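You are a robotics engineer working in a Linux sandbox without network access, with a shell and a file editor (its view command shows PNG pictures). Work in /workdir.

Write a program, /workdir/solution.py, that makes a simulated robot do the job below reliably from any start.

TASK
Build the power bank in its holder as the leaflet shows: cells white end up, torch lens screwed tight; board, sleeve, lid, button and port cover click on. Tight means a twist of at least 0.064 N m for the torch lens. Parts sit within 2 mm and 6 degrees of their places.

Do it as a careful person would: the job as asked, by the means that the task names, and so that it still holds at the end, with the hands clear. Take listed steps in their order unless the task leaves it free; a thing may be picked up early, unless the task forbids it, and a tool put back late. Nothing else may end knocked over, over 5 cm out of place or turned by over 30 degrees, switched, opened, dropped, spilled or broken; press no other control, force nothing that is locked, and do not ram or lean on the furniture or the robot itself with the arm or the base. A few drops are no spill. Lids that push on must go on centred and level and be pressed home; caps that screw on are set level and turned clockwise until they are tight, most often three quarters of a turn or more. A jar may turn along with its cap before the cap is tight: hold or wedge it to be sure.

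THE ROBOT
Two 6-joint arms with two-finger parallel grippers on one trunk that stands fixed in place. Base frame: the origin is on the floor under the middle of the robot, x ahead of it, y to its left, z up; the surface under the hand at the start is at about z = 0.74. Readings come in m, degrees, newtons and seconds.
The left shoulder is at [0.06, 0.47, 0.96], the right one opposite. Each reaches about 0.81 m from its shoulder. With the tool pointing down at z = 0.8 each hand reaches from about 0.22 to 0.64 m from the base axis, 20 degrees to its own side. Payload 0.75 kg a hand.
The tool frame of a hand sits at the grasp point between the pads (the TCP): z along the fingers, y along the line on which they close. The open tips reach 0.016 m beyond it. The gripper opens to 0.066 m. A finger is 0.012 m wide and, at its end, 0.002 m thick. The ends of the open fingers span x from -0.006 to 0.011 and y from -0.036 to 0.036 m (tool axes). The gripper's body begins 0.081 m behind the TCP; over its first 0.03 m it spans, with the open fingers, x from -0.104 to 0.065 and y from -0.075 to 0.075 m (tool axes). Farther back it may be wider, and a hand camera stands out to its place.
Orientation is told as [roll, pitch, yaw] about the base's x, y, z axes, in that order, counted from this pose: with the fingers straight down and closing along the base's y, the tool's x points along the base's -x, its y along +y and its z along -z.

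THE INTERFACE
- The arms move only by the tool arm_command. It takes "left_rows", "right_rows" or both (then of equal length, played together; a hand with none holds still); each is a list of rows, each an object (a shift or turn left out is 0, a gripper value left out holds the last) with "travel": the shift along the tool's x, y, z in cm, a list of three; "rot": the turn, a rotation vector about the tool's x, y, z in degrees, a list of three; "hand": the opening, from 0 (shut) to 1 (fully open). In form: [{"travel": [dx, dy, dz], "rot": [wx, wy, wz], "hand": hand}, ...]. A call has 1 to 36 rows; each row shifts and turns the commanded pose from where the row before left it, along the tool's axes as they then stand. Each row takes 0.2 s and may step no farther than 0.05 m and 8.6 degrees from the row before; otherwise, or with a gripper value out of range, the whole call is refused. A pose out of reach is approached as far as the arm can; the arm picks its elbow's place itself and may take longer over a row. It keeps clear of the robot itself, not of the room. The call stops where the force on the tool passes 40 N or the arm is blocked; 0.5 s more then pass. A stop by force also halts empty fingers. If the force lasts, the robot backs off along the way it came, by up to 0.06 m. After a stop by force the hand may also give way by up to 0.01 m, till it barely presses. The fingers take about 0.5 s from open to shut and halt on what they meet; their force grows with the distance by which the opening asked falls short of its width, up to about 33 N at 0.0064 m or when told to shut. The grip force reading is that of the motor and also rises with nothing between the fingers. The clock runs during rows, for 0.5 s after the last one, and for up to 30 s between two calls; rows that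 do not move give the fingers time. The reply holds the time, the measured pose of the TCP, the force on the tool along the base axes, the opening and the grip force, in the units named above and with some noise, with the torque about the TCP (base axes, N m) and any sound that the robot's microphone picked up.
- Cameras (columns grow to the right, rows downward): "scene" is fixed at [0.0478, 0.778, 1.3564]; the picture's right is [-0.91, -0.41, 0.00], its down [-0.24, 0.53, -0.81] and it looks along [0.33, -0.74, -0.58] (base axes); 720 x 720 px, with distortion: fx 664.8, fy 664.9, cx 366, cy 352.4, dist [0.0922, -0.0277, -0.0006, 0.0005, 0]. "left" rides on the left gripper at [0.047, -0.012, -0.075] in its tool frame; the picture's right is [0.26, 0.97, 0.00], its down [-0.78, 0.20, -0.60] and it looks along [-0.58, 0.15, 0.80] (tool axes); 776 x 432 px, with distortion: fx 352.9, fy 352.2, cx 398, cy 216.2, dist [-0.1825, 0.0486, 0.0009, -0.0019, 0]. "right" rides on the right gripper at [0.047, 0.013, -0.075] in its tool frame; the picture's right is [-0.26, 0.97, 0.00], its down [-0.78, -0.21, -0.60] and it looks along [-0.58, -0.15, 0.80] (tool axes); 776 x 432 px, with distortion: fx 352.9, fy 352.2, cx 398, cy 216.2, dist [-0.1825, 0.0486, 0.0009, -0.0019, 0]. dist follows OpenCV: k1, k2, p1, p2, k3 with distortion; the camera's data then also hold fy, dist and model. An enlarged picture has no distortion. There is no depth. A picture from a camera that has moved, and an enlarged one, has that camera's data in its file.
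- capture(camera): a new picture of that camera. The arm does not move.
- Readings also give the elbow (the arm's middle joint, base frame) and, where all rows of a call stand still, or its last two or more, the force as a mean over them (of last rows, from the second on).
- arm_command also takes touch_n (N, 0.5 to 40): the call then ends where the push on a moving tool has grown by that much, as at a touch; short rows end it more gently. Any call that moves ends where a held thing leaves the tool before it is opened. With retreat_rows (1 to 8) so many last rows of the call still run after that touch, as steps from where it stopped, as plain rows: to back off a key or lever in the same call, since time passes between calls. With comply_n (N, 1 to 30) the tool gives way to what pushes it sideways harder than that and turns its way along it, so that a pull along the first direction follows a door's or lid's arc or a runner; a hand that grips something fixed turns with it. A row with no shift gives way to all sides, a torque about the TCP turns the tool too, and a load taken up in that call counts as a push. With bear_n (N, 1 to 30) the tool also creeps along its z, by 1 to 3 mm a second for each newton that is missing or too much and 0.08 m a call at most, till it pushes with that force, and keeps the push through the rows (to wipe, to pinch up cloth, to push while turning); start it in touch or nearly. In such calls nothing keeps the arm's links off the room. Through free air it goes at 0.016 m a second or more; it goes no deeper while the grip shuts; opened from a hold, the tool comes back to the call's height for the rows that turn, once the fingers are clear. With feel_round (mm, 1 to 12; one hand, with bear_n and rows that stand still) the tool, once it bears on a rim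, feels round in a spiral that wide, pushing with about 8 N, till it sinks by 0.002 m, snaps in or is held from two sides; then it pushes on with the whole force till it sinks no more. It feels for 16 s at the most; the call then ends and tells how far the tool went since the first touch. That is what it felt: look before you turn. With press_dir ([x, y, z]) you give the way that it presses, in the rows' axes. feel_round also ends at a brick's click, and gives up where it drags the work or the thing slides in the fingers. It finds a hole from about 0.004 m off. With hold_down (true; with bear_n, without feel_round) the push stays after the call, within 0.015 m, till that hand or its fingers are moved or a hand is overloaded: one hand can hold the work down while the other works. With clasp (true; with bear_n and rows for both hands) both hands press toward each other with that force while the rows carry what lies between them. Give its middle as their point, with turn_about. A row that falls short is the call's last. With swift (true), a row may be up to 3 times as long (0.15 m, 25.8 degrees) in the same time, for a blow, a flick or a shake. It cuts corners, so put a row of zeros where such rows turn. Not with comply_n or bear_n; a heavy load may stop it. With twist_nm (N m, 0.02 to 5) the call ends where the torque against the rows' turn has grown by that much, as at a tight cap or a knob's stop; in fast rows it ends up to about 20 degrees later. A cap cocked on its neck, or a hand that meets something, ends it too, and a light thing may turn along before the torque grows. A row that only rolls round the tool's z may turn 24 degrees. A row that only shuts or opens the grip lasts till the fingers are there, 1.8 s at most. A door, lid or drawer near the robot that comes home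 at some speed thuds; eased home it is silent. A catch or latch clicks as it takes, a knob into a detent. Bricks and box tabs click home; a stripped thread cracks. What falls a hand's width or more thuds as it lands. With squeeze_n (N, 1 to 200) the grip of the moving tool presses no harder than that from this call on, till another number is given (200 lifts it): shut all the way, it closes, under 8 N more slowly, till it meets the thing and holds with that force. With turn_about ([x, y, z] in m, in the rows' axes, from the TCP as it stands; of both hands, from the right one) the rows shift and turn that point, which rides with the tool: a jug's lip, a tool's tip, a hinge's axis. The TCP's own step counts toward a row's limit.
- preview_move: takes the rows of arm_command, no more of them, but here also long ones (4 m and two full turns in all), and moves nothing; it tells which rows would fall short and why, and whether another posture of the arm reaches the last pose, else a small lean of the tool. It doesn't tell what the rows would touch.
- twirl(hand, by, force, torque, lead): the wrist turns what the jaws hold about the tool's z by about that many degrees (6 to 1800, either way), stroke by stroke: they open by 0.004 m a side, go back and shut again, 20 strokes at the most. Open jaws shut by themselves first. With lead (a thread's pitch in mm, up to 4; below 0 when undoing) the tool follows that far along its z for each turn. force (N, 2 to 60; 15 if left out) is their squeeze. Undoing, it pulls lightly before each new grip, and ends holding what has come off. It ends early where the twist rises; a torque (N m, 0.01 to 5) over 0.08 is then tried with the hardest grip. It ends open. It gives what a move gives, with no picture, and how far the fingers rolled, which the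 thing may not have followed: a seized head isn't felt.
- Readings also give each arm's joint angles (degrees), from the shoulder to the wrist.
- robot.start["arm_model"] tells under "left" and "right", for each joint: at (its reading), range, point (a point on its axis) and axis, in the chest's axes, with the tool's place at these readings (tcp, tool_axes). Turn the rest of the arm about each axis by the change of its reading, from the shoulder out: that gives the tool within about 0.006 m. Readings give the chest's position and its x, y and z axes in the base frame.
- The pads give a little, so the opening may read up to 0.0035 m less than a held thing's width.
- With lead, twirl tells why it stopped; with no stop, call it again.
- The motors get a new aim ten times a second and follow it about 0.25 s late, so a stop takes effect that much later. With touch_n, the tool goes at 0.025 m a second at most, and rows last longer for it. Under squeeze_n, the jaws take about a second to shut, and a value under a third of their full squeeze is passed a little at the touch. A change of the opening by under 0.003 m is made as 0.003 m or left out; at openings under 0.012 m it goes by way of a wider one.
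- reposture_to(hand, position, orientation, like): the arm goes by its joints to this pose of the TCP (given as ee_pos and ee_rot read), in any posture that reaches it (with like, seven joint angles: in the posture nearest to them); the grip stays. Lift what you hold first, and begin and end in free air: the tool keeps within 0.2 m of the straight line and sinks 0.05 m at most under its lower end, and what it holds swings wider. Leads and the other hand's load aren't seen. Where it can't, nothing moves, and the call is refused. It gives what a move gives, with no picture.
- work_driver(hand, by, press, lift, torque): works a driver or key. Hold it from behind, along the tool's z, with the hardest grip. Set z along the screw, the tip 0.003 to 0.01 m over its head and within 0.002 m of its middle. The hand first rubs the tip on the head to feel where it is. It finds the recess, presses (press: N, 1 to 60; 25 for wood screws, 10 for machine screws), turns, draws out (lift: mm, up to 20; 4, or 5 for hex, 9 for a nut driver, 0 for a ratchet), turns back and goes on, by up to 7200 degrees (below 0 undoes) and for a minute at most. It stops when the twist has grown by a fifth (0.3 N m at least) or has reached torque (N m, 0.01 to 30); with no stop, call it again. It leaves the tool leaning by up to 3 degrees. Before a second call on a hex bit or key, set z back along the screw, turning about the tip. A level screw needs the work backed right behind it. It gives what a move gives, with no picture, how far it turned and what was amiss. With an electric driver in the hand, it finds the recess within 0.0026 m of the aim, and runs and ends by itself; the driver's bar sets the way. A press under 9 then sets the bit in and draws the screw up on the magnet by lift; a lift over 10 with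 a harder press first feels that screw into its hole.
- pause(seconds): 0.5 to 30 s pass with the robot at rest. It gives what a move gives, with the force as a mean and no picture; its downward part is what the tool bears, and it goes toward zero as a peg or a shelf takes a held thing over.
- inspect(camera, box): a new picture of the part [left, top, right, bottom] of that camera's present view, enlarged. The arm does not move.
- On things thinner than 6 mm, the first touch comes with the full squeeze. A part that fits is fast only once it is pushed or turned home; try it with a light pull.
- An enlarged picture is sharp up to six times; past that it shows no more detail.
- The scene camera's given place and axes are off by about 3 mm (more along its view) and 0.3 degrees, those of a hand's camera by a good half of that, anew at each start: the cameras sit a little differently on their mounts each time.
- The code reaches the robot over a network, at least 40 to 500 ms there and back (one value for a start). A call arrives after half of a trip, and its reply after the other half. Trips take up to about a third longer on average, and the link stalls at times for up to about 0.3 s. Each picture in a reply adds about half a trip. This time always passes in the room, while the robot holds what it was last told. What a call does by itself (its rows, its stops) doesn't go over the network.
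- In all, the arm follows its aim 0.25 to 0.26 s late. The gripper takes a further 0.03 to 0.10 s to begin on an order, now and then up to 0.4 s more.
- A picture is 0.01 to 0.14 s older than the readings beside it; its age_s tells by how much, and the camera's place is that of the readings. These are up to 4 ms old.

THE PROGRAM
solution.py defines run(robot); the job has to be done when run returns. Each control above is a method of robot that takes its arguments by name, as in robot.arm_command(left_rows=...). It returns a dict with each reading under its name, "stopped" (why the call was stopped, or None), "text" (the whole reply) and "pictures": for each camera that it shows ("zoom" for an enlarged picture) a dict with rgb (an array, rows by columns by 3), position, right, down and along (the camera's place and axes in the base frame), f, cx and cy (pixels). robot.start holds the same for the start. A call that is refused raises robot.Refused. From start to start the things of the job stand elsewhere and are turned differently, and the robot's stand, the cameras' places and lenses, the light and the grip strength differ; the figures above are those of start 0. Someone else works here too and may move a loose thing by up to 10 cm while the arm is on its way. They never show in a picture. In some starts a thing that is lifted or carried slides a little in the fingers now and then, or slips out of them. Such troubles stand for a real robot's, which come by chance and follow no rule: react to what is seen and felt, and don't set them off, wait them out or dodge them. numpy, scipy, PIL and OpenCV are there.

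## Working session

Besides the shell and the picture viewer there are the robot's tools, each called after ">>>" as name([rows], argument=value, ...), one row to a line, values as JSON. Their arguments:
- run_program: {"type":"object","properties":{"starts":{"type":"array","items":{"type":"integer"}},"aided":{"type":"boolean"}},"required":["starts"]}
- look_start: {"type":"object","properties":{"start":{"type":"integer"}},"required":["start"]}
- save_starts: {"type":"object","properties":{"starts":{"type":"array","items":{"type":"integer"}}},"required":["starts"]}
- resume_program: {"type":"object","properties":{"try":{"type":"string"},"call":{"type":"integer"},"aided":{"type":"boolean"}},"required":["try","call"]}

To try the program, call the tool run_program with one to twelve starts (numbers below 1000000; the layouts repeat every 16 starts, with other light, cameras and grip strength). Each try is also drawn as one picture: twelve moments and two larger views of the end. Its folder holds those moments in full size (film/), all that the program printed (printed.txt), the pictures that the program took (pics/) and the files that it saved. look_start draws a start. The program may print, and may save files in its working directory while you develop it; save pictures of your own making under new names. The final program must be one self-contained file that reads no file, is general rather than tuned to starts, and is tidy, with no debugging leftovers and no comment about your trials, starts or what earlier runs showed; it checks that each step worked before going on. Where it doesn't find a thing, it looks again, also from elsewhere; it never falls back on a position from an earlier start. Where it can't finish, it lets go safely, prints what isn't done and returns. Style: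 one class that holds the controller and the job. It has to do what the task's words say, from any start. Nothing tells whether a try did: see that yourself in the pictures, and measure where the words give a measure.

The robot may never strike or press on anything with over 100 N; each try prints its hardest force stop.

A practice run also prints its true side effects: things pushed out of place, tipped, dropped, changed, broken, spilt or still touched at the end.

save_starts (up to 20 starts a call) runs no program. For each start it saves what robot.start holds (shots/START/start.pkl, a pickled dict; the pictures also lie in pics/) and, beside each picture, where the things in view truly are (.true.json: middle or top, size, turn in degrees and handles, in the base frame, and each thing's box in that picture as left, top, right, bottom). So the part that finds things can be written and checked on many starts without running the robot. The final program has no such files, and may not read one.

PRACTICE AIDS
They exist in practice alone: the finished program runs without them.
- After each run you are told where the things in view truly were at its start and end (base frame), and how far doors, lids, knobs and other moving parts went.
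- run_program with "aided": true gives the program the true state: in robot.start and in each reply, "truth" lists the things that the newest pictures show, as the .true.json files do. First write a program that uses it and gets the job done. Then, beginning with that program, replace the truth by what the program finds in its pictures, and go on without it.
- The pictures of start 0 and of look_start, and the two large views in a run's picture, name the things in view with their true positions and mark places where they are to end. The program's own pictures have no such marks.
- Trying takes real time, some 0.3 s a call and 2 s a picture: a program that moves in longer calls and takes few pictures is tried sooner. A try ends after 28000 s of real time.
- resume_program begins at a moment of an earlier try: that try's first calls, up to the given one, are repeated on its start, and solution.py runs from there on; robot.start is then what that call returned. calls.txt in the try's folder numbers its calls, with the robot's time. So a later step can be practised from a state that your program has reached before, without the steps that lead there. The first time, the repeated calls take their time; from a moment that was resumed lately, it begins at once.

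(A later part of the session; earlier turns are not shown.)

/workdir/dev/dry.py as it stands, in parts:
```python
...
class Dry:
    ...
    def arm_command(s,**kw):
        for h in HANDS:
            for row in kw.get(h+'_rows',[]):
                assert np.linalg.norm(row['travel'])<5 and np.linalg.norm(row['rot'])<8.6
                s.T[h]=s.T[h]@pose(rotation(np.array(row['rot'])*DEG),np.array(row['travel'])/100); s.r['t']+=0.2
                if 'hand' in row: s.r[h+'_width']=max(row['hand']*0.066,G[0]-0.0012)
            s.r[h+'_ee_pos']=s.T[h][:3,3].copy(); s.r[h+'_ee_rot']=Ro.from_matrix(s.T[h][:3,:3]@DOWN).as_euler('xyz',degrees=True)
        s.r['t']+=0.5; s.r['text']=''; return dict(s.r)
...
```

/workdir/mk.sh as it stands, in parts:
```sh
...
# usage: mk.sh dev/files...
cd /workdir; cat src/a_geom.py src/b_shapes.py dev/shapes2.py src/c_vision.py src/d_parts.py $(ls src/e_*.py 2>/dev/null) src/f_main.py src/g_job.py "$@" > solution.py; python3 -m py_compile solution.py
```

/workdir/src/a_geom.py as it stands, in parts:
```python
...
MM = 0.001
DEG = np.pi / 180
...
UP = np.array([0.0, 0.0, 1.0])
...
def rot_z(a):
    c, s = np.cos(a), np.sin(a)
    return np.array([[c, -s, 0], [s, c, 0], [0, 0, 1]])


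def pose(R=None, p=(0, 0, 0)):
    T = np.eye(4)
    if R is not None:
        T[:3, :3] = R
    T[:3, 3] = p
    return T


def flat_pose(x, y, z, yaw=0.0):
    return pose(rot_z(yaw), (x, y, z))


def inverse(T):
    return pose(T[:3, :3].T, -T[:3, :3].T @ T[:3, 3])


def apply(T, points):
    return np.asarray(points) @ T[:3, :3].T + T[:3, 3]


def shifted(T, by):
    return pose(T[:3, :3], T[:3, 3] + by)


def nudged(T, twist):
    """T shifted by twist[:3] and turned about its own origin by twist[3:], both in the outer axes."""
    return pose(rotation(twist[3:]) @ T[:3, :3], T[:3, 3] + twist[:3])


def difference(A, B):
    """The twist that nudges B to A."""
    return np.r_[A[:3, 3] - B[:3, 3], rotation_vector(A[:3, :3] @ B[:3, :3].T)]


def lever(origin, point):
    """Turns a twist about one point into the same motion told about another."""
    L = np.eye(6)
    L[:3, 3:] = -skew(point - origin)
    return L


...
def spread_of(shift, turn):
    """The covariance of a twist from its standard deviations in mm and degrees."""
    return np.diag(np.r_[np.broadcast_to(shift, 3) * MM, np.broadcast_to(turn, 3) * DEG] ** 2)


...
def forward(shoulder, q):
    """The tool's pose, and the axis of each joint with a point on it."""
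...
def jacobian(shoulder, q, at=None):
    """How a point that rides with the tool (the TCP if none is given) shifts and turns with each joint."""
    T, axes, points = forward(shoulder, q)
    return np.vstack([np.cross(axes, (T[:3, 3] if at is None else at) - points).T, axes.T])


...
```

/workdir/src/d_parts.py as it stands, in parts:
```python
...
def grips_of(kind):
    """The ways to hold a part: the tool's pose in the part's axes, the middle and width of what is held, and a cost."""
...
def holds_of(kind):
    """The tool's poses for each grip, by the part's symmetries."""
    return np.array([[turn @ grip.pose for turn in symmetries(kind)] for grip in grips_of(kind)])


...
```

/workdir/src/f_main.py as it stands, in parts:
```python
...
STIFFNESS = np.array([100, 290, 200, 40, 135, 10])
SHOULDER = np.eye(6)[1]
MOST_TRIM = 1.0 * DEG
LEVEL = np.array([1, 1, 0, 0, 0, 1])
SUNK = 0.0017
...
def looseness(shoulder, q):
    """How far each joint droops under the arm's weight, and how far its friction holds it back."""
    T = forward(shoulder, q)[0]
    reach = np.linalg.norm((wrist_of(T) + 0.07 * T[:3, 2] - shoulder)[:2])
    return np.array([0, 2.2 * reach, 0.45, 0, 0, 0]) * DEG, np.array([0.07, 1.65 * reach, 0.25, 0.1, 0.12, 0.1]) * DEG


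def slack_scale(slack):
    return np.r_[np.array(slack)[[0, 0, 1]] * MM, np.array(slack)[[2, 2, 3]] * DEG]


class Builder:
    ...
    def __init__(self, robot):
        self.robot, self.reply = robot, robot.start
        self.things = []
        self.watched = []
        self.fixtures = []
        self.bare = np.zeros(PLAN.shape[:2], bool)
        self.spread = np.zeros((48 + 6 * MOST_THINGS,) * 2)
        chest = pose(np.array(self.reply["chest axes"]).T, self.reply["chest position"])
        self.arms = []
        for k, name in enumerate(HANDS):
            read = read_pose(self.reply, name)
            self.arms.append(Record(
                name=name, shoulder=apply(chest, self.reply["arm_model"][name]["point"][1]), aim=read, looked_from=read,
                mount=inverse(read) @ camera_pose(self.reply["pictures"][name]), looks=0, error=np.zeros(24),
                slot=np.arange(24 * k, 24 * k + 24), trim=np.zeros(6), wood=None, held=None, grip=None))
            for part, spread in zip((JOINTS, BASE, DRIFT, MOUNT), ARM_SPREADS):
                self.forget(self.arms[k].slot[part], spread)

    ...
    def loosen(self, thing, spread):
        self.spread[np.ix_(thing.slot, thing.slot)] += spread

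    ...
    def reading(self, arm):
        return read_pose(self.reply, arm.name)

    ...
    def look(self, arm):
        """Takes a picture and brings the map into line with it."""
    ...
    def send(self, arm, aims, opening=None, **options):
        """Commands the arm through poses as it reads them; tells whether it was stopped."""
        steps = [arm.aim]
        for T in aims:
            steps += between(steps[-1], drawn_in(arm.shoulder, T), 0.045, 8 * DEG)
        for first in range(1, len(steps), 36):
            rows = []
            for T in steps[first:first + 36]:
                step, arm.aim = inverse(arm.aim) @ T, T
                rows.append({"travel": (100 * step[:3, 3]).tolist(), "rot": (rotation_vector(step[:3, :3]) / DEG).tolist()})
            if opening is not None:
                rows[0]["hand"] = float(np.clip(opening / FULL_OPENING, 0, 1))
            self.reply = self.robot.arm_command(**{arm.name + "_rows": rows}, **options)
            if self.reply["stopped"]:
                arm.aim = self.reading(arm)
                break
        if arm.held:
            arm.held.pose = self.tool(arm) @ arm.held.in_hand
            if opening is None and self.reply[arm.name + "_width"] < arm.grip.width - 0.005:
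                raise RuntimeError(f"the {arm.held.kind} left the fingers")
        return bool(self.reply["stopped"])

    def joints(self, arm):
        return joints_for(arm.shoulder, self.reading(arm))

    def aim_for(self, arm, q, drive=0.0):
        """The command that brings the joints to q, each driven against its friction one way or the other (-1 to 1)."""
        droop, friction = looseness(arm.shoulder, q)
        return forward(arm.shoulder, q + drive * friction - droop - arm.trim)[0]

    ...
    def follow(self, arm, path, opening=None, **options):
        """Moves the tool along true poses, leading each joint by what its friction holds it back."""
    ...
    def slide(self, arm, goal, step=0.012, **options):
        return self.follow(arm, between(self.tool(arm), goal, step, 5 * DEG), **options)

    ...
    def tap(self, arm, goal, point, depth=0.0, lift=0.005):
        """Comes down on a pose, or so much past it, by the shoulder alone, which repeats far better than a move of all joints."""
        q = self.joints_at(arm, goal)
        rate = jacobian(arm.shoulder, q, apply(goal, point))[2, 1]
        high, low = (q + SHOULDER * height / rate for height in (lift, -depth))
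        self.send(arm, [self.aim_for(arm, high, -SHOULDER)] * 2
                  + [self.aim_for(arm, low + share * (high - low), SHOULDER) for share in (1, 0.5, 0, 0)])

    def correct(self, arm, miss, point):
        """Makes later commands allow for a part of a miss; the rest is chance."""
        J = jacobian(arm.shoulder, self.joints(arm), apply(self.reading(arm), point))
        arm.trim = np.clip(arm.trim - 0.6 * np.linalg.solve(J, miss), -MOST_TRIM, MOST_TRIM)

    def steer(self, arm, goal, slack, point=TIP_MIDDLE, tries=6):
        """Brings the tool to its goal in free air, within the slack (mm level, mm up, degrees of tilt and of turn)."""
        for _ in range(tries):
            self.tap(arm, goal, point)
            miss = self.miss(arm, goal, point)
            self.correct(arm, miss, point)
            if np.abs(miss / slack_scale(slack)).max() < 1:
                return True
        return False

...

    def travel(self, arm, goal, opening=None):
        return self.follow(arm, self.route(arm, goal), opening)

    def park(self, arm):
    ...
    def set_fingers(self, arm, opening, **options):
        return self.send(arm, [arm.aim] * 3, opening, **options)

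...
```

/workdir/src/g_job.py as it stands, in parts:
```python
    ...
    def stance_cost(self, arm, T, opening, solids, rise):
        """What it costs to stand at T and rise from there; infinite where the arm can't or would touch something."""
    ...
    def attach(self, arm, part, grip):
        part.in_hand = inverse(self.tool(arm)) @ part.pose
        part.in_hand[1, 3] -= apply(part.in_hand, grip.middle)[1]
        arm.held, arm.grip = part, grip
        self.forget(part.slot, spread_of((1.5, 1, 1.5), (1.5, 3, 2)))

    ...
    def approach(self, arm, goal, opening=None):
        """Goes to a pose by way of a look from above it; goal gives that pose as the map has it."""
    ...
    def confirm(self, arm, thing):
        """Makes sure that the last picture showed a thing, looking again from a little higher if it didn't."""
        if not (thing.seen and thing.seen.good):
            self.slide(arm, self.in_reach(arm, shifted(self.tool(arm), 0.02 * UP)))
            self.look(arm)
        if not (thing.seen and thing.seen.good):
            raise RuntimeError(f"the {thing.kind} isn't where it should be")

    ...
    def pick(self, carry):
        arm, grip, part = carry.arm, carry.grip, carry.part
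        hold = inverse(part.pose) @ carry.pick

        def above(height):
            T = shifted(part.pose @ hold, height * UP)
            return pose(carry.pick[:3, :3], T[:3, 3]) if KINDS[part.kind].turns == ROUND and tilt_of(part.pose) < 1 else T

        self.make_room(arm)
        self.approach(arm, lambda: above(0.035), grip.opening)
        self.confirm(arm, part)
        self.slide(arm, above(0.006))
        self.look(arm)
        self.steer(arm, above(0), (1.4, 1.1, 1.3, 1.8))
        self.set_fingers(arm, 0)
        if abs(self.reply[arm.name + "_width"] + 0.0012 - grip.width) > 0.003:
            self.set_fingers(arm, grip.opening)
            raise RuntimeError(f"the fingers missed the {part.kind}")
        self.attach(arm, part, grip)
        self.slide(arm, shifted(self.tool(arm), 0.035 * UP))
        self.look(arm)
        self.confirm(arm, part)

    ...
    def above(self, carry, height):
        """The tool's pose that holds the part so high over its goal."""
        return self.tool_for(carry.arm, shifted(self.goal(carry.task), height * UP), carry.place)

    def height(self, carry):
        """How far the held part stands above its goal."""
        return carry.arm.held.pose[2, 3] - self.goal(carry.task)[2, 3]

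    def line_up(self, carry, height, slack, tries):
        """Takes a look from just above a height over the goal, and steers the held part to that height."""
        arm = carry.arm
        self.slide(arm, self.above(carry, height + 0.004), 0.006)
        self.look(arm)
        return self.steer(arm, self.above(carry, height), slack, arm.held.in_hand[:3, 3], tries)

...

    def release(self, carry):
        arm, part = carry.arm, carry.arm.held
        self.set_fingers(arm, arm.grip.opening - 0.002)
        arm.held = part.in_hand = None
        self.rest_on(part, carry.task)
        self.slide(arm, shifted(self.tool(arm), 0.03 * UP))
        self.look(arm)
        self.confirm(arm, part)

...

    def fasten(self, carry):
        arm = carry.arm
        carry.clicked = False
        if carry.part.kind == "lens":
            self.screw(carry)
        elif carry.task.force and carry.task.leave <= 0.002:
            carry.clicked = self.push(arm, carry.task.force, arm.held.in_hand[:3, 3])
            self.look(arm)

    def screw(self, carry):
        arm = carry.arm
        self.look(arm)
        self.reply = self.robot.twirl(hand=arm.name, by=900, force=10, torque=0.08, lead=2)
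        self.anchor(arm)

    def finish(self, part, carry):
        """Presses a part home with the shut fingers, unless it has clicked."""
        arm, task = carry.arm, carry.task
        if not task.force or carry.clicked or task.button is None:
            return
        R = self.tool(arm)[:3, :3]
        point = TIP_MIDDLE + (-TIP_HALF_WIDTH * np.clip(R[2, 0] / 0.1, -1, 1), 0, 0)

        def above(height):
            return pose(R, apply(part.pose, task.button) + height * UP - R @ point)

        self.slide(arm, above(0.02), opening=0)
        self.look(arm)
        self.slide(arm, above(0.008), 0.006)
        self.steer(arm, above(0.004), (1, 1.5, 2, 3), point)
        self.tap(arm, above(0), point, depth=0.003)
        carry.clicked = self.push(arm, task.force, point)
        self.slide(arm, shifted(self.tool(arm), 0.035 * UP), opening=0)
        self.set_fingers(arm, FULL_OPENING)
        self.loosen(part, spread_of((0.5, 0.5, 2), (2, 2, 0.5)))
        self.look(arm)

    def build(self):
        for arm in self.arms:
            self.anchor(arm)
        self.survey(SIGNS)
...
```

View /workdir/dev/v/a.png

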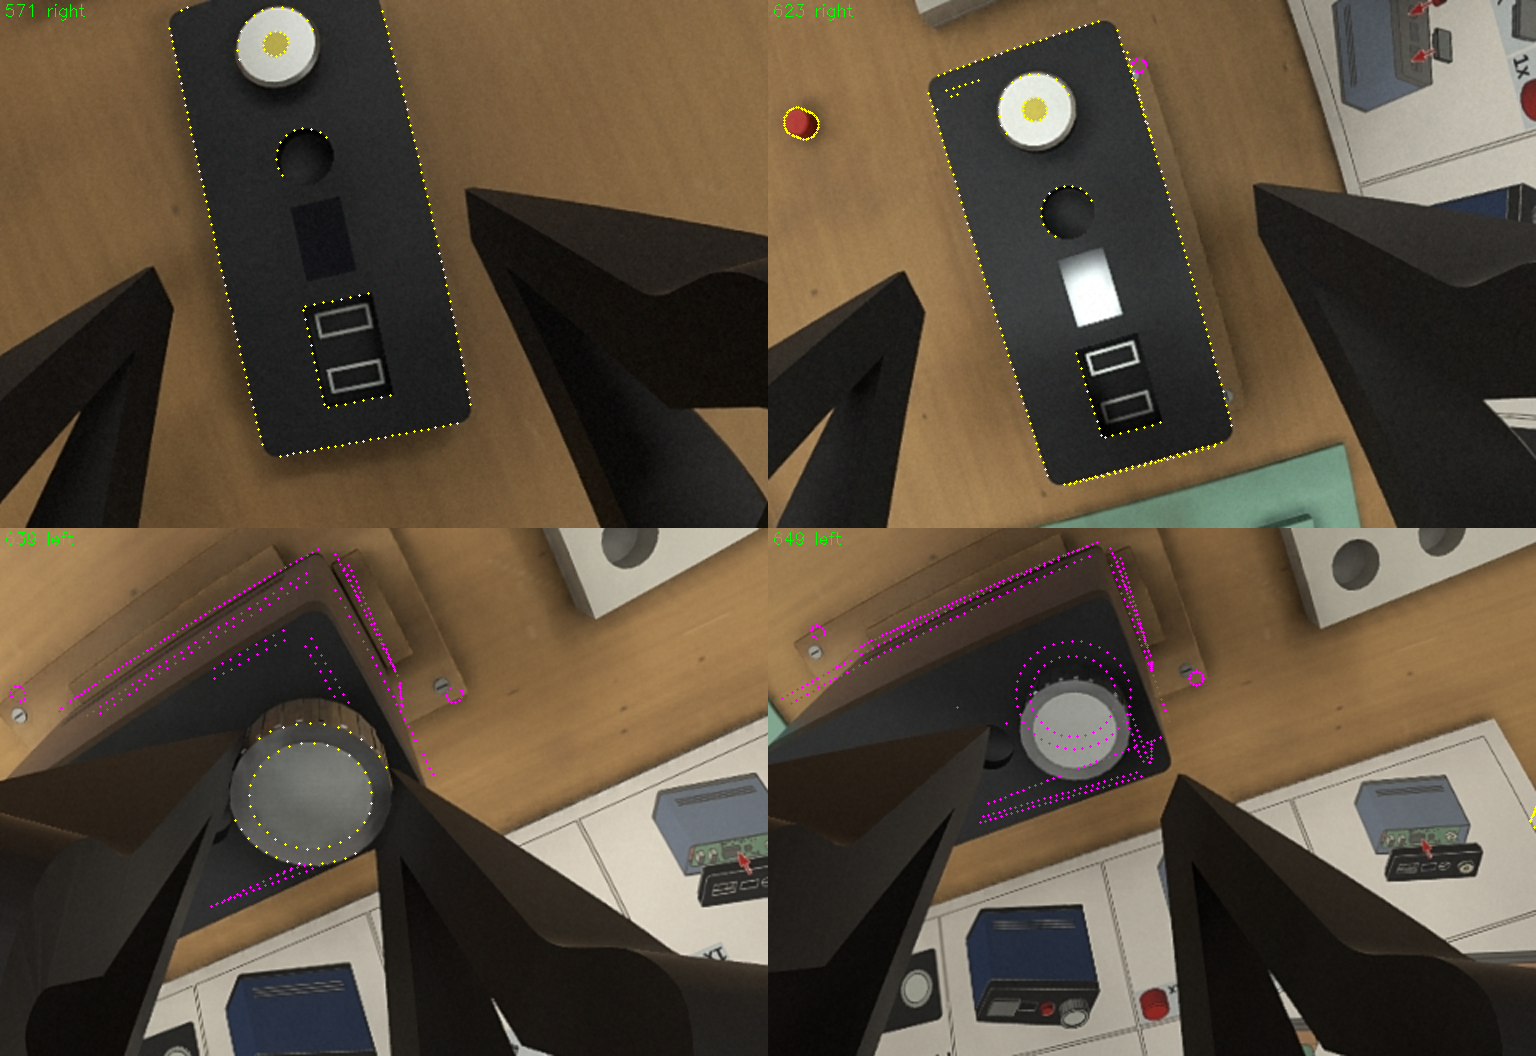

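```bash
cd /workdir; python3 - <<'E'
p='src/f_main.py'; s=open(p).read()
s=s.replace('''        return forward(arm.shoulder, q + drive * friction - droop - arm.trim)[0]''','''        return nudged(forward(arm.shoulder, q + drive * friction - droop)[0], arm.trim)''')
a=s.index('    def correct(self'); b=s.index('    def steer(self')
s=s[:a]+'''    def correct(self, arm, miss, point):
        """Makes later commands at this place allow for a part of a miss; the rest is chance."""
        tool = self.tool(arm)
        arm.misses += 1
        arm.trim = np.clip(arm.trim + max(1 / (arm.misses + 0.8), 0.3) * lever(apply(tool, point), tool[:3, 3]) @ miss, -MOST_TRIM, MOST_TRIM)

'''+s[b:]
s=s.replace('MOST_TRIM = 1.0 * DEG','MOST_TRIM = np.r_[[0.004] * 3, [0.7 * DEG] * 3]')
s=s.replace('trim=np.zeros(6), wood','trim=np.zeros(6), misses=0, wood')
s=s.replace('''    def travel(self, arm, goal, opening=None):
''','''    def travel(self, arm, goal, opening=None):
        arm.trim, arm.misses = np.zeros(6), 0
''')
s=s.replace('''            self.reply = self.robot.arm_command(**{arm.name + "_rows": rows}, **options)
''','''            self.reply = self.robot.arm_command(**{arm.name + "_rows": rows}, **options)
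            self.snapped |= "snap" in self.reply["text"]
''')
s=s.replace('''        self.watched = []
''','''        self.watched = []
        self.snapped = False
''')
open(p,'w').write(s)

p='src/g_job.py'; s=open(p).read()
a=s.index('    def line_up(self'); b=s.index('    def release(self')
s=s[:a]+'''    def hover(self, carry, height):
        """Takes a look with the held part at a height above its goal."""
        self.slide(carry.arm, self.above(carry, height), 0.006)
        self.look(carry.arm)

    def land(self, carry, height, offset=0.0):
        """Sets the held part down on what it meets at a height above its goal; gives how far off it stands."""
        arm, point = carry.arm, carry.part.in_hand[:3, 3]
        goal = shifted(self.above(carry, height), offset)
        self.tap(arm, goal, point, depth=0.004)
        return self.miss(arm, goal, point) * LEVEL

    def lower(self, carry, to):
        """Lowers the held part step by step to a height above its goal; tells whether nothing stood in its way."""
        stalls = 0
        while (height := self.height(carry)) > to + 0.002 and stalls < 2:
            self.slide(carry.arm, self.above(carry, max(height - 0.006, to - 0.002)), 0.003)
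            stalls = stalls + 1 if self.height(carry) > height - 0.002 else 0
        return stalls < 2

    def enter(self, carry, rim, depth):
        """Works the held part past a rim and on down to a depth, both as heights above its goal, trying ever farther round."""
        for attempt in range(36):
            if attempt % 6 == 0:
                self.hover(carry, rim + 0.006)
            miss = self.land(carry, rim, rot_z(2.4 * attempt)[:, 0] * 0.3 * MM * np.sqrt(max(attempt - 2, 0)))
            if self.height(carry) > rim - SUNK:
                self.correct(carry.arm, miss, carry.part.in_hand[:3, 3])
            elif self.lower(carry, depth):
                return
            else:
                self.hover(carry, rim + 0.006)
        raise RuntimeError(f"the {carry.part.kind} doesn't go in")

    def centre(self, carry, height):
        """Sets the held part down again and again till it stands right over its goal."""
        for attempt in range(30):
            if attempt % 6 == 0:
                self.hover(carry, height + 0.006)
            miss = self.land(carry, height)
            if np.abs(miss / slack_scale(carry.task.slack)).max() < 1 + attempt / 20:
                return
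            self.correct(carry.arm, miss, carry.part.in_hand[:3, 3])
        raise RuntimeError(f"the {carry.part.kind} can't be centred")

    def push(self, arm, force, point):
        """Presses straight down on a point, harder step by step, till something snaps in."""
        for level in np.arange(force % 7 + 7, force + 1, 7):
            q = self.joints(arm)
            strain = jacobian(arm.shoulder, q, apply(self.reading(arm), point))[:3].T @ (-level * UP) / STIFFNESS
            if self.snapped or self.send(arm, [self.aim_for(arm, q + strain, np.clip(2 * strain / looseness(arm.shoulder, q)[1], -1, 1))] * 3):
                break
        self.send(arm, [self.aim_for(arm, self.joints(arm))] * 2)
        for thing in self.things:
            if thing.built:
                self.loosen(thing, spread_of(0.3, 0.3))

    def seat(self, carry):
        """Brings the held part to where it is let go."""
        arm, task = carry.arm, carry.task
        self.approach(arm, lambda: self.above(carry, task.top + 0.015))
        self.confirm(arm, arm.held)
        for rim, depth in zip(task.rims, [rim + 0.005 for rim in task.rims[1:]] + [task.leave if task.touch is None else task.touch + 0.005]):
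            self.enter(carry, rim, depth)
        if task.touch is not None:
            self.centre(carry, task.touch)
        elif not task.rims:
            self.hover(carry, task.leave + 0.004)
            self.steer(arm, self.above(carry, task.leave), task.slack, arm.held.in_hand[:3, 3], 30)

'''+s[b:]
s=s.replace('''        self.slide(arm, above(0.006))
        self.look(arm)
        self.steer(arm, above(0), (1.4, 1.1, 1.3, 1.8))''','''        self.slide(arm, above(0.006))
        self.look(arm)
        self.steer(arm, above(0), (1.7, grip.leeway, 1.3, 1.8), tries=12)''')
a=s.index('    def fasten(self'); b=s.index('    def finish(self')
s=s[:a]+'''    def fasten(self, carry):
        """Pushes the held part home, if it can be done by its grip."""
        for attempt in range(4 if carry.task.button is None else 1):
            if self.snapped or not carry.task.force or carry.task.leave > 0.002:
                return
            if attempt:
                self.centre(carry, carry.task.touch)
            self.push(carry.arm, carry.task.force, carry.part.in_hand[:3, 3])

    def swing(self, arm, T, axis, solids):
        """The poses through which the tool can turn clockwise about an upright axis, from T on."""
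        path = []
        for angle in np.arange(1, 25) * -5 * DEG:
            turned = pose(None, axis) @ flat_pose(0, 0, 0, angle) @ pose(None, -axis) @ T
            if self.stance_cost(arm, turned, 0.036, solids, 0.008) == np.inf:
                break
            path.append(turned)
        return path

    def best_stroke(self, arm, part):
        """The grip, and the pose to begin at, for the longest stroke that turns a round part."""
        solids = self.solids([part], part.pose[:3, 3], 0.22) + self.fixtures
        strokes = []
        for grip, holds in zip(grips_of(part.kind), holds_of(part.kind)):
            tools = part.pose @ holds[::-1]
            costs = np.array([self.stance_cost(arm, T, grip.opening, solids, 0.008) for T in tools])
            for first, T in enumerate(tools):
                worst = np.maximum.accumulate(np.roll(costs, -first)[:9])
                strokes.append((min(worst + grip.cost - np.arange(9) * 1.5), len(strokes), grip, T))
        return min(strokes)[2:]

    def screw(self, carry):
        """Turns the held part clockwise, stroke by stroke, till it is tight."""
        arm, part = carry.arm, carry.part
        solids = self.solids([part], part.pose[:3, 3], 0.22) + self.fixtures
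        stops = 0
        for stroke in range(30):
            start, axis = self.tool(arm), self.goal(carry.task)[:3, 3]
            path = self.swing(arm, shifted(self.above_at(carry, start), -0.002 * UP), axis, solids)
            stopped = path and self.follow(arm, path, twist_nm=TWIST, squeeze_n=SCREW_SQUEEZE)
            stops = stops + 1 if stopped and abs(difference(self.tool(arm), start)[5]) < 40 * DEG else 0
            self.let_go(arm)
            if stops == 2:
                return
            self.look(arm)
            grip, T = self.best_stroke(arm, part)
            hold = inverse(part.pose) @ T
            self.slide(arm, shifted(self.tool(arm), 0.012 * UP))
            self.slide(arm, shifted(T, 0.012 * UP))
            self.look(arm)
            self.steer(arm, pose(T[:3, :3], (part.pose @ hold)[:3, 3]), (1, 1.5, 1, 5))
            self.set_fingers(arm, 0)
            self.attach(arm, part, grip)
        raise RuntimeError(f"the {part.kind} doesn't get tight")

'''+s[b:]
open(p,'w').write(s)
E
```

```text
(no output)
```

```bash
cd /workdir; ls; wc -l src/*.py dev/harness.py dev/shapes2.py; cat mk.sh
```

```text
__pycache__
dev
mk.sh
old
pics
runs
shots
solution.py
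src
start0
  201 src/a_geom.py
   98 src/b_shapes.py
  278 src/c_vision.py
  117 src/d_parts.py
  115 src/e_find.py
  472 src/f_main.py
  413 src/g_job.py
   77 dev/harness.py
   43 dev/shapes2.py
 1814 total
#!/bin/bash
# usage: mk.sh dev/files...
cd /workdir; cat src/a_geom.py src/b_shapes.py dev/shapes2.py src/c_vision.py src/d_parts.py $(ls src/e_*.py 2>/dev/null) src/f_main.py src/g_job.py "$@" > solution.py; python3 -m py_compile solution.py
```

```bash
cd /workdir; cat src/a_geom.py src/b_shapes.py dev/shapes2.py
```

```text
"""Builds the power bank in its holder, steering both arms by what their cameras see."""
from functools import cache
from types import SimpleNamespace as Record

import cv2
import numpy as np

MM = 0.001
DEG = np.pi / 180
HANDS = ("left", "right")
DOWN = np.diag([-1.0, 1.0, -1.0])
UP = np.array([0.0, 0.0, 1.0])


# ---------------------------------------------------------------- poses

def rotation(vector):
    return cv2.Rodrigues(np.asarray(vector, float))[0]


def rotation_vector(R):
    half = 0.5 * np.array([R[2, 1] - R[1, 2], R[0, 2] - R[2, 0], R[1, 0] - R[0, 1]])
    sine, cosine = np.linalg.norm(half), (np.trace(R) - 1) / 2
    if sine < 1e-6:
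        return half if cosine > 0 else cv2.Rodrigues(np.ascontiguousarray(R))[0].ravel()
    return half * np.arctan2(sine, cosine) / sine


def rot_x(a):
    c, s = np.cos(a), np.sin(a)
    return np.array([[1, 0, 0], [0, c, -s], [0, s, c]])


def rot_y(a):
    c, s = np.cos(a), np.sin(a)
    return np.array([[c, 0, s], [0, 1, 0], [-s, 0, c]])


def rot_z(a):
    c, s = np.cos(a), np.sin(a)
    return np.array([[c, -s, 0], [s, c, 0], [0, 0, 1]])


def pose(R=None, p=(0, 0, 0)):
    T = np.eye(4)
    if R is not None:
        T[:3, :3] = R
    T[:3, 3] = p
    return T


def flat_pose(x, y, z, yaw=0.0):
    return pose(rot_z(yaw), (x, y, z))


def inverse(T):
    return pose(T[:3, :3].T, -T[:3, :3].T @ T[:3, 3])


def apply(T, points):
    return np.asarray(points) @ T[:3, :3].T + T[:3, 3]


def shifted(T, by):
    return pose(T[:3, :3], T[:3, 3] + by)


def nudged(T, twist):
    """T shifted by twist[:3] and turned about its own origin by twist[3:], both in the outer axes."""
    return pose(rotation(twist[3:]) @ T[:3, :3], T[:3, 3] + twist[:3])


def difference(A, B):
    """The twist that nudges B to A."""
    return np.r_[A[:3, 3] - B[:3, 3], rotation_vector(A[:3, :3] @ B[:3, :3].T)]


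def lever(origin, point):
    """Turns a twist about one point into the same motion told about another."""
    L = np.eye(6)
    L[:3, 3:] = -skew(point - origin)
    return L


def turned_axes(T):
    """Turns a twist in T's axes into one in the outer axes."""
    return np.kron(np.eye(2), T[:3, :3])


def spread_of(shift, turn):
    """The covariance of a twist from its standard deviations in mm and degrees."""
    return np.diag(np.r_[np.broadcast_to(shift, 3) * MM, np.broadcast_to(turn, 3) * DEG] ** 2)


def yaw_of(T):
    return np.arctan2(T[1, 0], T[0, 0])


def tilt_of(T):
    return np.arccos(np.clip(T[2, 2], -1, 1))


def wrap(angle, period=2 * np.pi):
    return (angle + period / 2) % period - period / 2


def unit(v):
    v = np.asarray(v, float)
    return v / np.maximum(np.linalg.norm(v, axis=-1, keepdims=True), 1e-12)


def skew(v):
    return np.array([[0, -v[2], v[1]], [v[2], 0, -v[0]], [-v[1], v[0], 0]])


def orthonormal(R):
    u, _, vt = np.linalg.svd(R)
    return u @ vt


def between(A, B, step, turn):
    """Poses on the straight way from A to B, A left out."""
    d = difference(B, A)
    n = int(max(1, np.ceil(np.linalg.norm(d[:3]) / step), np.ceil(np.linalg.norm(d[3:]) / turn)))
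    return [nudged(A, d * k / n) for k in range(1, n + 1)]


# ---------------------------------------------------------------- kinematics

UPPER_ARM = np.array([0.05955, 0.0, 0.30])
FOREARM = 0.30
WRIST = 0.19974
LONGEST = 0.603
JOINT_LOW = np.array([-175, -104, 2, -175, -105, -175]) * DEG
JOINT_HIGH = np.array([175, 70, 178, 175, 126, 175]) * DEG


def forward(shoulder, q):
    """The tool's pose, and the axis of each joint with a point on it."""
    R1 = rot_z(q[0])
    R2 = R1 @ rot_y(q[1])
    R3 = R2 @ rot_y(q[2])
    R4 = R3 @ rot_z(q[3])
    R5 = R4 @ rot_y(q[4])
    elbow = shoulder + R2 @ UPPER_ARM
    wrist = elbow + FOREARM * R3[:, 2]
    axes = np.array([UP, R1[:, 1], R1[:, 1], R3[:, 2], R4[:, 1], R5[:, 2]])
    points = np.array([shoulder, shoulder, elbow, wrist, wrist, wrist])
    return pose(R5 @ rot_z(q[5]), wrist + WRIST * R5[:, 2]), axes, points


def jacobian(shoulder, q, at=None):
    """How a point that rides with the tool (the TCP if none is given) shifts and turns with each joint."""
    T, axes, points = forward(shoulder, q)
    return np.vstack([np.cross(axes, (T[:3, 3] if at is None else at) - points).T, axes.T])


def spare_reach(shoulder, wrist):
    """How much farther out the wrist could go at its height before the elbow is straight or the shoulder at its stop."""
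    w = wrist - shoulder
    out, _, up = rot_y(JOINT_HIGH[1] - 0.7 * DEG) @ UPPER_ARM
    straight = np.sqrt(np.maximum(LONGEST ** 2 - w[..., 2] ** 2, 0.01))
    stopped = out + np.sqrt(np.maximum(FOREARM ** 2 - np.minimum(w[..., 2] - up, 0) ** 2, 0))
    return np.minimum(straight, stopped) - np.hypot(w[..., 0], w[..., 1])


def wrist_of(T):
    return T[..., :3, 3] - WRIST * T[..., :3, 2]


def drawn_in(shoulder, T, spare=0.0):
    """T shifted level toward the shoulder till so much reach is to spare."""
    return shifted(T, unit((wrist_of(T) - shoulder) * (1, 1, 0)) * min(spare_reach(shoulder, wrist_of(T)) - spare, 0))


def joints_for(shoulder, T):
    """The elbow-up joint angles for a tool pose; for one out of reach, those of the stretched arm."""
    w = wrist_of(T) - shoulder
    upper, offset = np.linalg.norm(UPPER_ARM), np.arctan2(UPPER_ARM[0], UPPER_ARM[2])
    bend = np.arccos(np.clip((w @ w - upper ** 2 - FOREARM ** 2) / (2 * upper * FOREARM), -1, 1))
    lean = np.arctan2(np.hypot(w[0], w[1]), w[2]) - np.arctan2(FOREARM * np.sin(bend), upper + FOREARM * np.cos(bend))
    waist = np.arctan2(w[1], w[0])
    R = (rot_z(waist) @ rot_y(lean + bend)).T @ T[:3, :3]
    return np.array([waist, lean - offset, bend + offset, np.arctan2(R[1, 2], R[0, 2]),
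                     np.arccos(np.clip(R[2, 2], -1, 1)), np.arctan2(R[2, 1], -R[2, 0])])


def read_pose(reply, hand):
    roll, pitch, yaw = np.array(reply[hand + "_ee_rot"]) * DEG
    return pose(rot_z(yaw) @ rot_y(pitch) @ rot_x(roll) @ DOWN, reply[hand + "_ee_pos"])


def read_angles(T):
    """A tool's orientation as the robot tells it."""
    R = T[:3, :3] @ DOWN
    return (np.array([np.arctan2(R[2, 1], R[2, 2]), -np.arcsin(R[2, 0]), yaw_of(R)]) / DEG).tolist()


def camera_pose(picture):
    return pose(orthonormal(np.array([picture["right"], picture["down"], picture["along"]], float).T), picture["position"])


# ---------------------------------------------------------------- shapes
# A shape is a list of pieces, in mm, with its origin under its middle and x along its length.
# An edge carries a tint: weights of log R, G, B that give more on its inner side than on its outer.

BRIGHT, DARK = (0.33, 0.34, 0.33), (-0.33, -0.34, -0.33)
RED, UNRED = (1, -1, 0), (-1, 1, 0)
BLUE, UNBLUE = (-1, 0, 1), (1, 0, -1)
GREEN, YELLOW, PALE, NAVY = (-1, 1, 0), (0.5, 0.5, -1), (0, 0, 1), (-0.8, -0.3, 0.4)


def oblong(length, width, corner=0.0, at=(0, 0), step=2.0):
    """Points and outward normals along the straight sides of a rectangle."""
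    points, normals = [], []
    for normal, offset, span in (((1, 0), length, width), ((-1, 0), length, width),
                                 ((0, 1), width, length), ((0, -1), width, length)):
        half = span / 2 - corner - 0.8
        along = np.linspace(-half, half, max(2, int(round(span / step - 0.1))))
        points.append(np.array(normal) * offset / 2 + np.outer(along, normal[::-1]) + at)
        normals.append(np.tile(normal, (len(along), 1)))
    return np.vstack(points), np.vstack(normals).astype(float)


def circles(diameter, places=((0, 0),), count=20, gap=0.0):
    """Points and outward normals round circles, leaving out what lies within gap of their x axis."""
    angle = (np.arange(count) + 0.5) * 2 * np.pi / count
    normals = np.c_[np.cos(angle), np.sin(angle)]
    normals = normals[np.abs(normals[:, 1]) >= gap]
    return np.vstack([normals * diameter / 2 + p for p in places]), np.tile(normals, (len(places), 1))


def raised(xy, z):
    return np.c_[xy, np.full(len(xy), float(z))]


def top_edge(loop, z, outline, crease=None):
    """The edge of a top face: outline where the side face is hidden, crease where it shows."""
    side = raised(loop[1], 0)
    return Record(kind="edge", point=raised(loop[0], z) * MM, out=side, face=np.tile(UP, (len(side), 1)),
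                  other=side, tints=(outline, crease))


def hole_edge(loop, z, near, far):
    """The edge of an opening in a top face: near where its wall is hidden, far where the wall shows."""
    edge = top_edge(loop, z, near, far)
    edge.other = -edge.out
    return edge


def marking(loop, z, tint):
    return top_edge(loop, z, tint, tint)


def foot_edge(loop, z, tint):
    side = raised(loop[1], 0)
    down = np.tile(-UP, (len(side), 1))
    return Record(kind="edge", point=raised(loop[0], z) * MM, out=down, face=side, other=down, tints=(tint, None))


def turned_in(loop):
    return loop[0], -loop[1]


def flanks(diameter, low, high, tint, places=((0, 0),), step=2.0):
    """The outline of upright cylinders, which depends on the view."""
    heights = np.linspace(low, high, max(2, int(round((high - low) / step - 0.1))))
    return Record(kind="flank", axis=np.array([(x, y, z) for x, y in places for z in heights]) * MM,
                  radius=diameter / 2 * MM, tints=(tint, None))


def corners(length, width, corner=0.0):
    return [(sx * (length / 2 - corner), sy * (width / 2 - corner)) for sx, sy in ((1, 1), (-1, 1), (-1, -1), (1, -1))]


def prism(normals, offsets, low, high, at):
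    normals = np.vstack([raised(normals, 0), UP, -UP])
    return Record(kind="solid", normals=normals, offsets=(np.r_[offsets, high, -low] + normals[:, :2] @ at) * MM)


def block(length, width, low, high, corner=0.0, at=(0, 0)):
    angle = np.arange(8) * np.pi / 4
    normals = np.c_[np.cos(angle), np.sin(angle)]
    return prism(normals, np.abs(normals) @ (length / 2 - corner, width / 2 - corner) + corner, low, high, at)


def walls(length, width, low, high, thick, corner=0.0):
    return ([block(length - corner, thick, low, high, at=(0, side * (width - thick) / 2)) for side in (1, -1)]
            + [block(thick, width - corner, low, high, at=(side * (length - thick) / 2, 0)) for side in (1, -1)])


def drum(diameter, low, high, at=(0, 0)):
    angle = np.arange(16) * np.pi / 8
    return prism(np.c_[np.cos(angle), np.sin(angle)], np.full(16, 0.49 * diameter), low, high, at)


def hole_places(pitch=21.0):
    return [(i * pitch, j * pitch) for j in (0.5, -0.5) for i in range(-2, 3)]


DIM=dict(sx=144.,sy=74.,sd=5.7,sz=6.85,hz=6.2,tl=110.9,tw=47.8,tz=17.45,til=108.,tiw=45.,tfz=8.5,
 dl=107.,dw=44.,dh=24.,dd=18.9,cd=17.8,ch=64.6,cw=14.5,ct=17.7,cb=7.,bl=106.1,bw=43.1,bh=1.3,bp=11.9,bz=1.85,
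 rl=99.9,rw=37.9,rh=1.6,rd=5.,rdz=1.75,rcl=23.3,rcw=11.4,rcz=9.8,rpx=34.,rpd=5.7,rpz=9.8,
 sl=106.8,sw=43.9,sh=11.3,shd=12.8,shz=9.3,srl=105.8,srw=43.4,
 vl=114.4,vw=51.4,vh=81.8,vil=111.,viw=48.,vc=3.,vfl=111.,vfw=48.,
 ll=114.3,lw=51.4,lh=16.,lbx=-38.,lbd=18.,lbz=22.,lyd=5.9,lyz=22.1,lhx=-12.,lhd=13.6,lpx=35.,lpl=24.7,lpw=16.7,lsz=3.1,
 ol=96.,ow=38.,oh=5.7,obx=-38.,obd=13.8,obz=10.,oyd=5.1,oyz=10.9,ocl=17.3,ocw=11.6,ocz=11.3,ocx=7.,oux=35.,oul=5.6,ouw=13.,ouz=14.,
 al=184.4,aw=76.2,ah=17.,ad=19.,
 nd=27.1,nh=12.,ng=20.3,kl=28.05,kw=20.2,kh=8.3,kt=3.1,ud=12.8,uh=9.)
def shapes(D):
    D=Record(**D); S={}; H=hole_places()
    screws=corners(D.sx,D.sy)
    S['holder']=[top_edge(circles(D.sd,screws,12),D.sz,BLUE),foot_edge(circles(D.sd,screws,12),D.hz,BLUE),
        top_edge(oblong(D.tl,D.tw,2),D.tz,DARK),hole_edge(oblong(D.til,D.tiw,1),D.tz,None,DARK),
        *walls(D.tl,D.tw,5,D.tz,1.5),block(91,68,0,8),block(132,40,0,8)]
    S['deep']=[top_edge(oblong(D.dl,D.dw),D.dh,RED,BRIGHT),foot_edge(oblong(D.dl,D.dw),0,RED),marking(circles(D.dd,H),D.dh,DARK),
        flanks(0.1,2,22,RED,corners(D.dl,D.dw)),block(D.dl,D.dw,0,D.dh)]
    S['cell']=[flanks(D.cd,3,62,GREEN),foot_edge(circles(D.cd),0.5,GREEN),marking(circles(D.cw),D.ch,(1,0,0)),top_edge(circles(D.ct),D.ch-0.3,GREEN),drum(D.cd,0,D.ch)]
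    S['blue']=[top_edge(oblong(D.bl,D.bw),D.bh,BLUE),foot_edge(oblong(D.bl,D.bw),0,BLUE),marking(circles(D.bp,H,gap=0.55),D.bz,(1,0,0)),block(D.bl,D.bw,0,D.bh)]
    posts=[(D.rpx,0),(-D.rpx,0)]
    S['red']=[top_edge(oblong(D.rl,D.rw),D.rh,RED),foot_edge(oblong(D.rl,D.rw),0,RED),marking(circles(D.rd,H,10),D.rdz,UNRED),
        top_edge(oblong(D.rcl,D.rcw),D.rcz,(-1,0,0)),foot_edge(oblong(D.rcl,D.rcw),D.rh,(-1,0,0)),top_edge(circles(D.rpd,posts,12),D.rpz,UNRED),
        block(D.rl,D.rw,0,D.rh),block(D.rcl,D.rcw,0,D.rcz)]+[drum(D.rpd,0,D.rpz,p) for p in posts]
    S['shallow']=[marking(circles(D.shd,H),D.shz,DARK),foot_edge(oblong(D.sl,D.sw),0,BLUE),top_edge(oblong(D.srl,D.srw,2),D.sh,BLUE),
        block(D.sl,D.sw,0,D.shz),*walls(D.srl,D.srw,0,D.sh,2.2)]
    S['sleeve']=[top_edge(oblong(D.vl,D.vw,3),D.vh,BLUE,PALE),marking(oblong(D.vil,D.viw,2),D.vh,(0,0,-1)),foot_edge(oblong(D.vl,D.vw,3),0,BLUE),foot_edge(turned_in(oblong(D.vfl,D.vfw,2)),0,NAVY),
        flanks(2*D.vc,3,79,BLUE,corners(D.vl,D.vw,D.vc)),*walls(D.vl,D.vw,0,D.vh,1.6,D.vc)]
    S['lid']=[top_edge(oblong(D.ll,D.lw,3),D.lh,DARK,BRIGHT),foot_edge(oblong(D.ll,D.lw,3),D.lsz,DARK),
        top_edge(circles(D.lbd,[(D.lbx,0)],24),D.lbz,BRIGHT),marking(circles(D.lyd,[(D.lbx,0)],16),D.lyz,YELLOW),
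        top_edge(circles(D.lhd,[(D.lhx,0)]),D.lh,DARK),top_edge(oblong(D.lpl,D.lpw,at=(D.lpx,0)),D.lh,DARK),
        block(D.ll,D.lw,D.lsz,D.lh,3),drum(D.lbd,0,D.lbz,(D.lbx,0))]
    S['board']=[top_edge(oblong(D.ol,D.ow,2),D.oh,GREEN),foot_edge(oblong(D.ol,D.ow,2),D.oh-1.6,GREEN),top_edge(circles(D.obd,[(D.obx,0)]),D.obz,RED),
        marking(circles(D.oyd,[(D.obx,0)],14),D.oyz,YELLOW),top_edge(oblong(D.ocl,D.ocw,at=(D.ocx,0)),D.ocz,RED),foot_edge(oblong(D.ocl,D.ocw,at=(D.ocx,0)),D.oh,RED),
        block(D.ol,D.ow,D.oh-1.6,D.oh,2),block(D.ocl,D.ocw,5,D.ocz,at=(D.ocx,0)),drum(D.obd,5,D.obz,(D.obx,0)),block(6,6,5,10,at=(-12,0)),
        *[p for x in(D.oux-7,D.oux+7) for p in(block(D.oul,D.ouw,5,D.ouz,at=(x,0)),top_edge(oblong(D.oul,D.ouw,at=(x,0)),D.ouz,RED))]]
    S['rack']=[top_edge(oblong(D.al,D.aw,step=4),D.ah,BLUE,BRIGHT),foot_edge(oblong(D.al,D.aw,step=4),0,BLUE),
        marking(circles(D.ad,[(36*i,19*j) for i in range(-2,3) for j in(1,-1)],10),D.ah,DARK),block(D.al,D.aw,0,D.ah)]
    S['lens']=[marking(circles(D.ng,count=32),D.nh,BRIGHT),top_edge(circles(D.nd,count=40),D.nh,BLUE,BLUE),drum(D.nd,0,D.nh)]
    S['cover']=[top_edge(oblong(D.kl,D.kw,1,step=1),D.kh,BLUE),foot_edge(oblong(D.kl,D.kw,1,step=1),D.kh-D.kt,BLUE),block(D.kl,D.kw,D.kh-D.kt,D.kh,1)]
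    S['button']=[top_edge(circles(D.ud,count=32),D.uh-0.5,RED),foot_edge(circles(D.ud,count=32),0,RED),flanks(D.ud,1,8,RED,step=1),drum(D.ud,0,D.uh)]
    return S
SHAPES=shapes(DIM)
```

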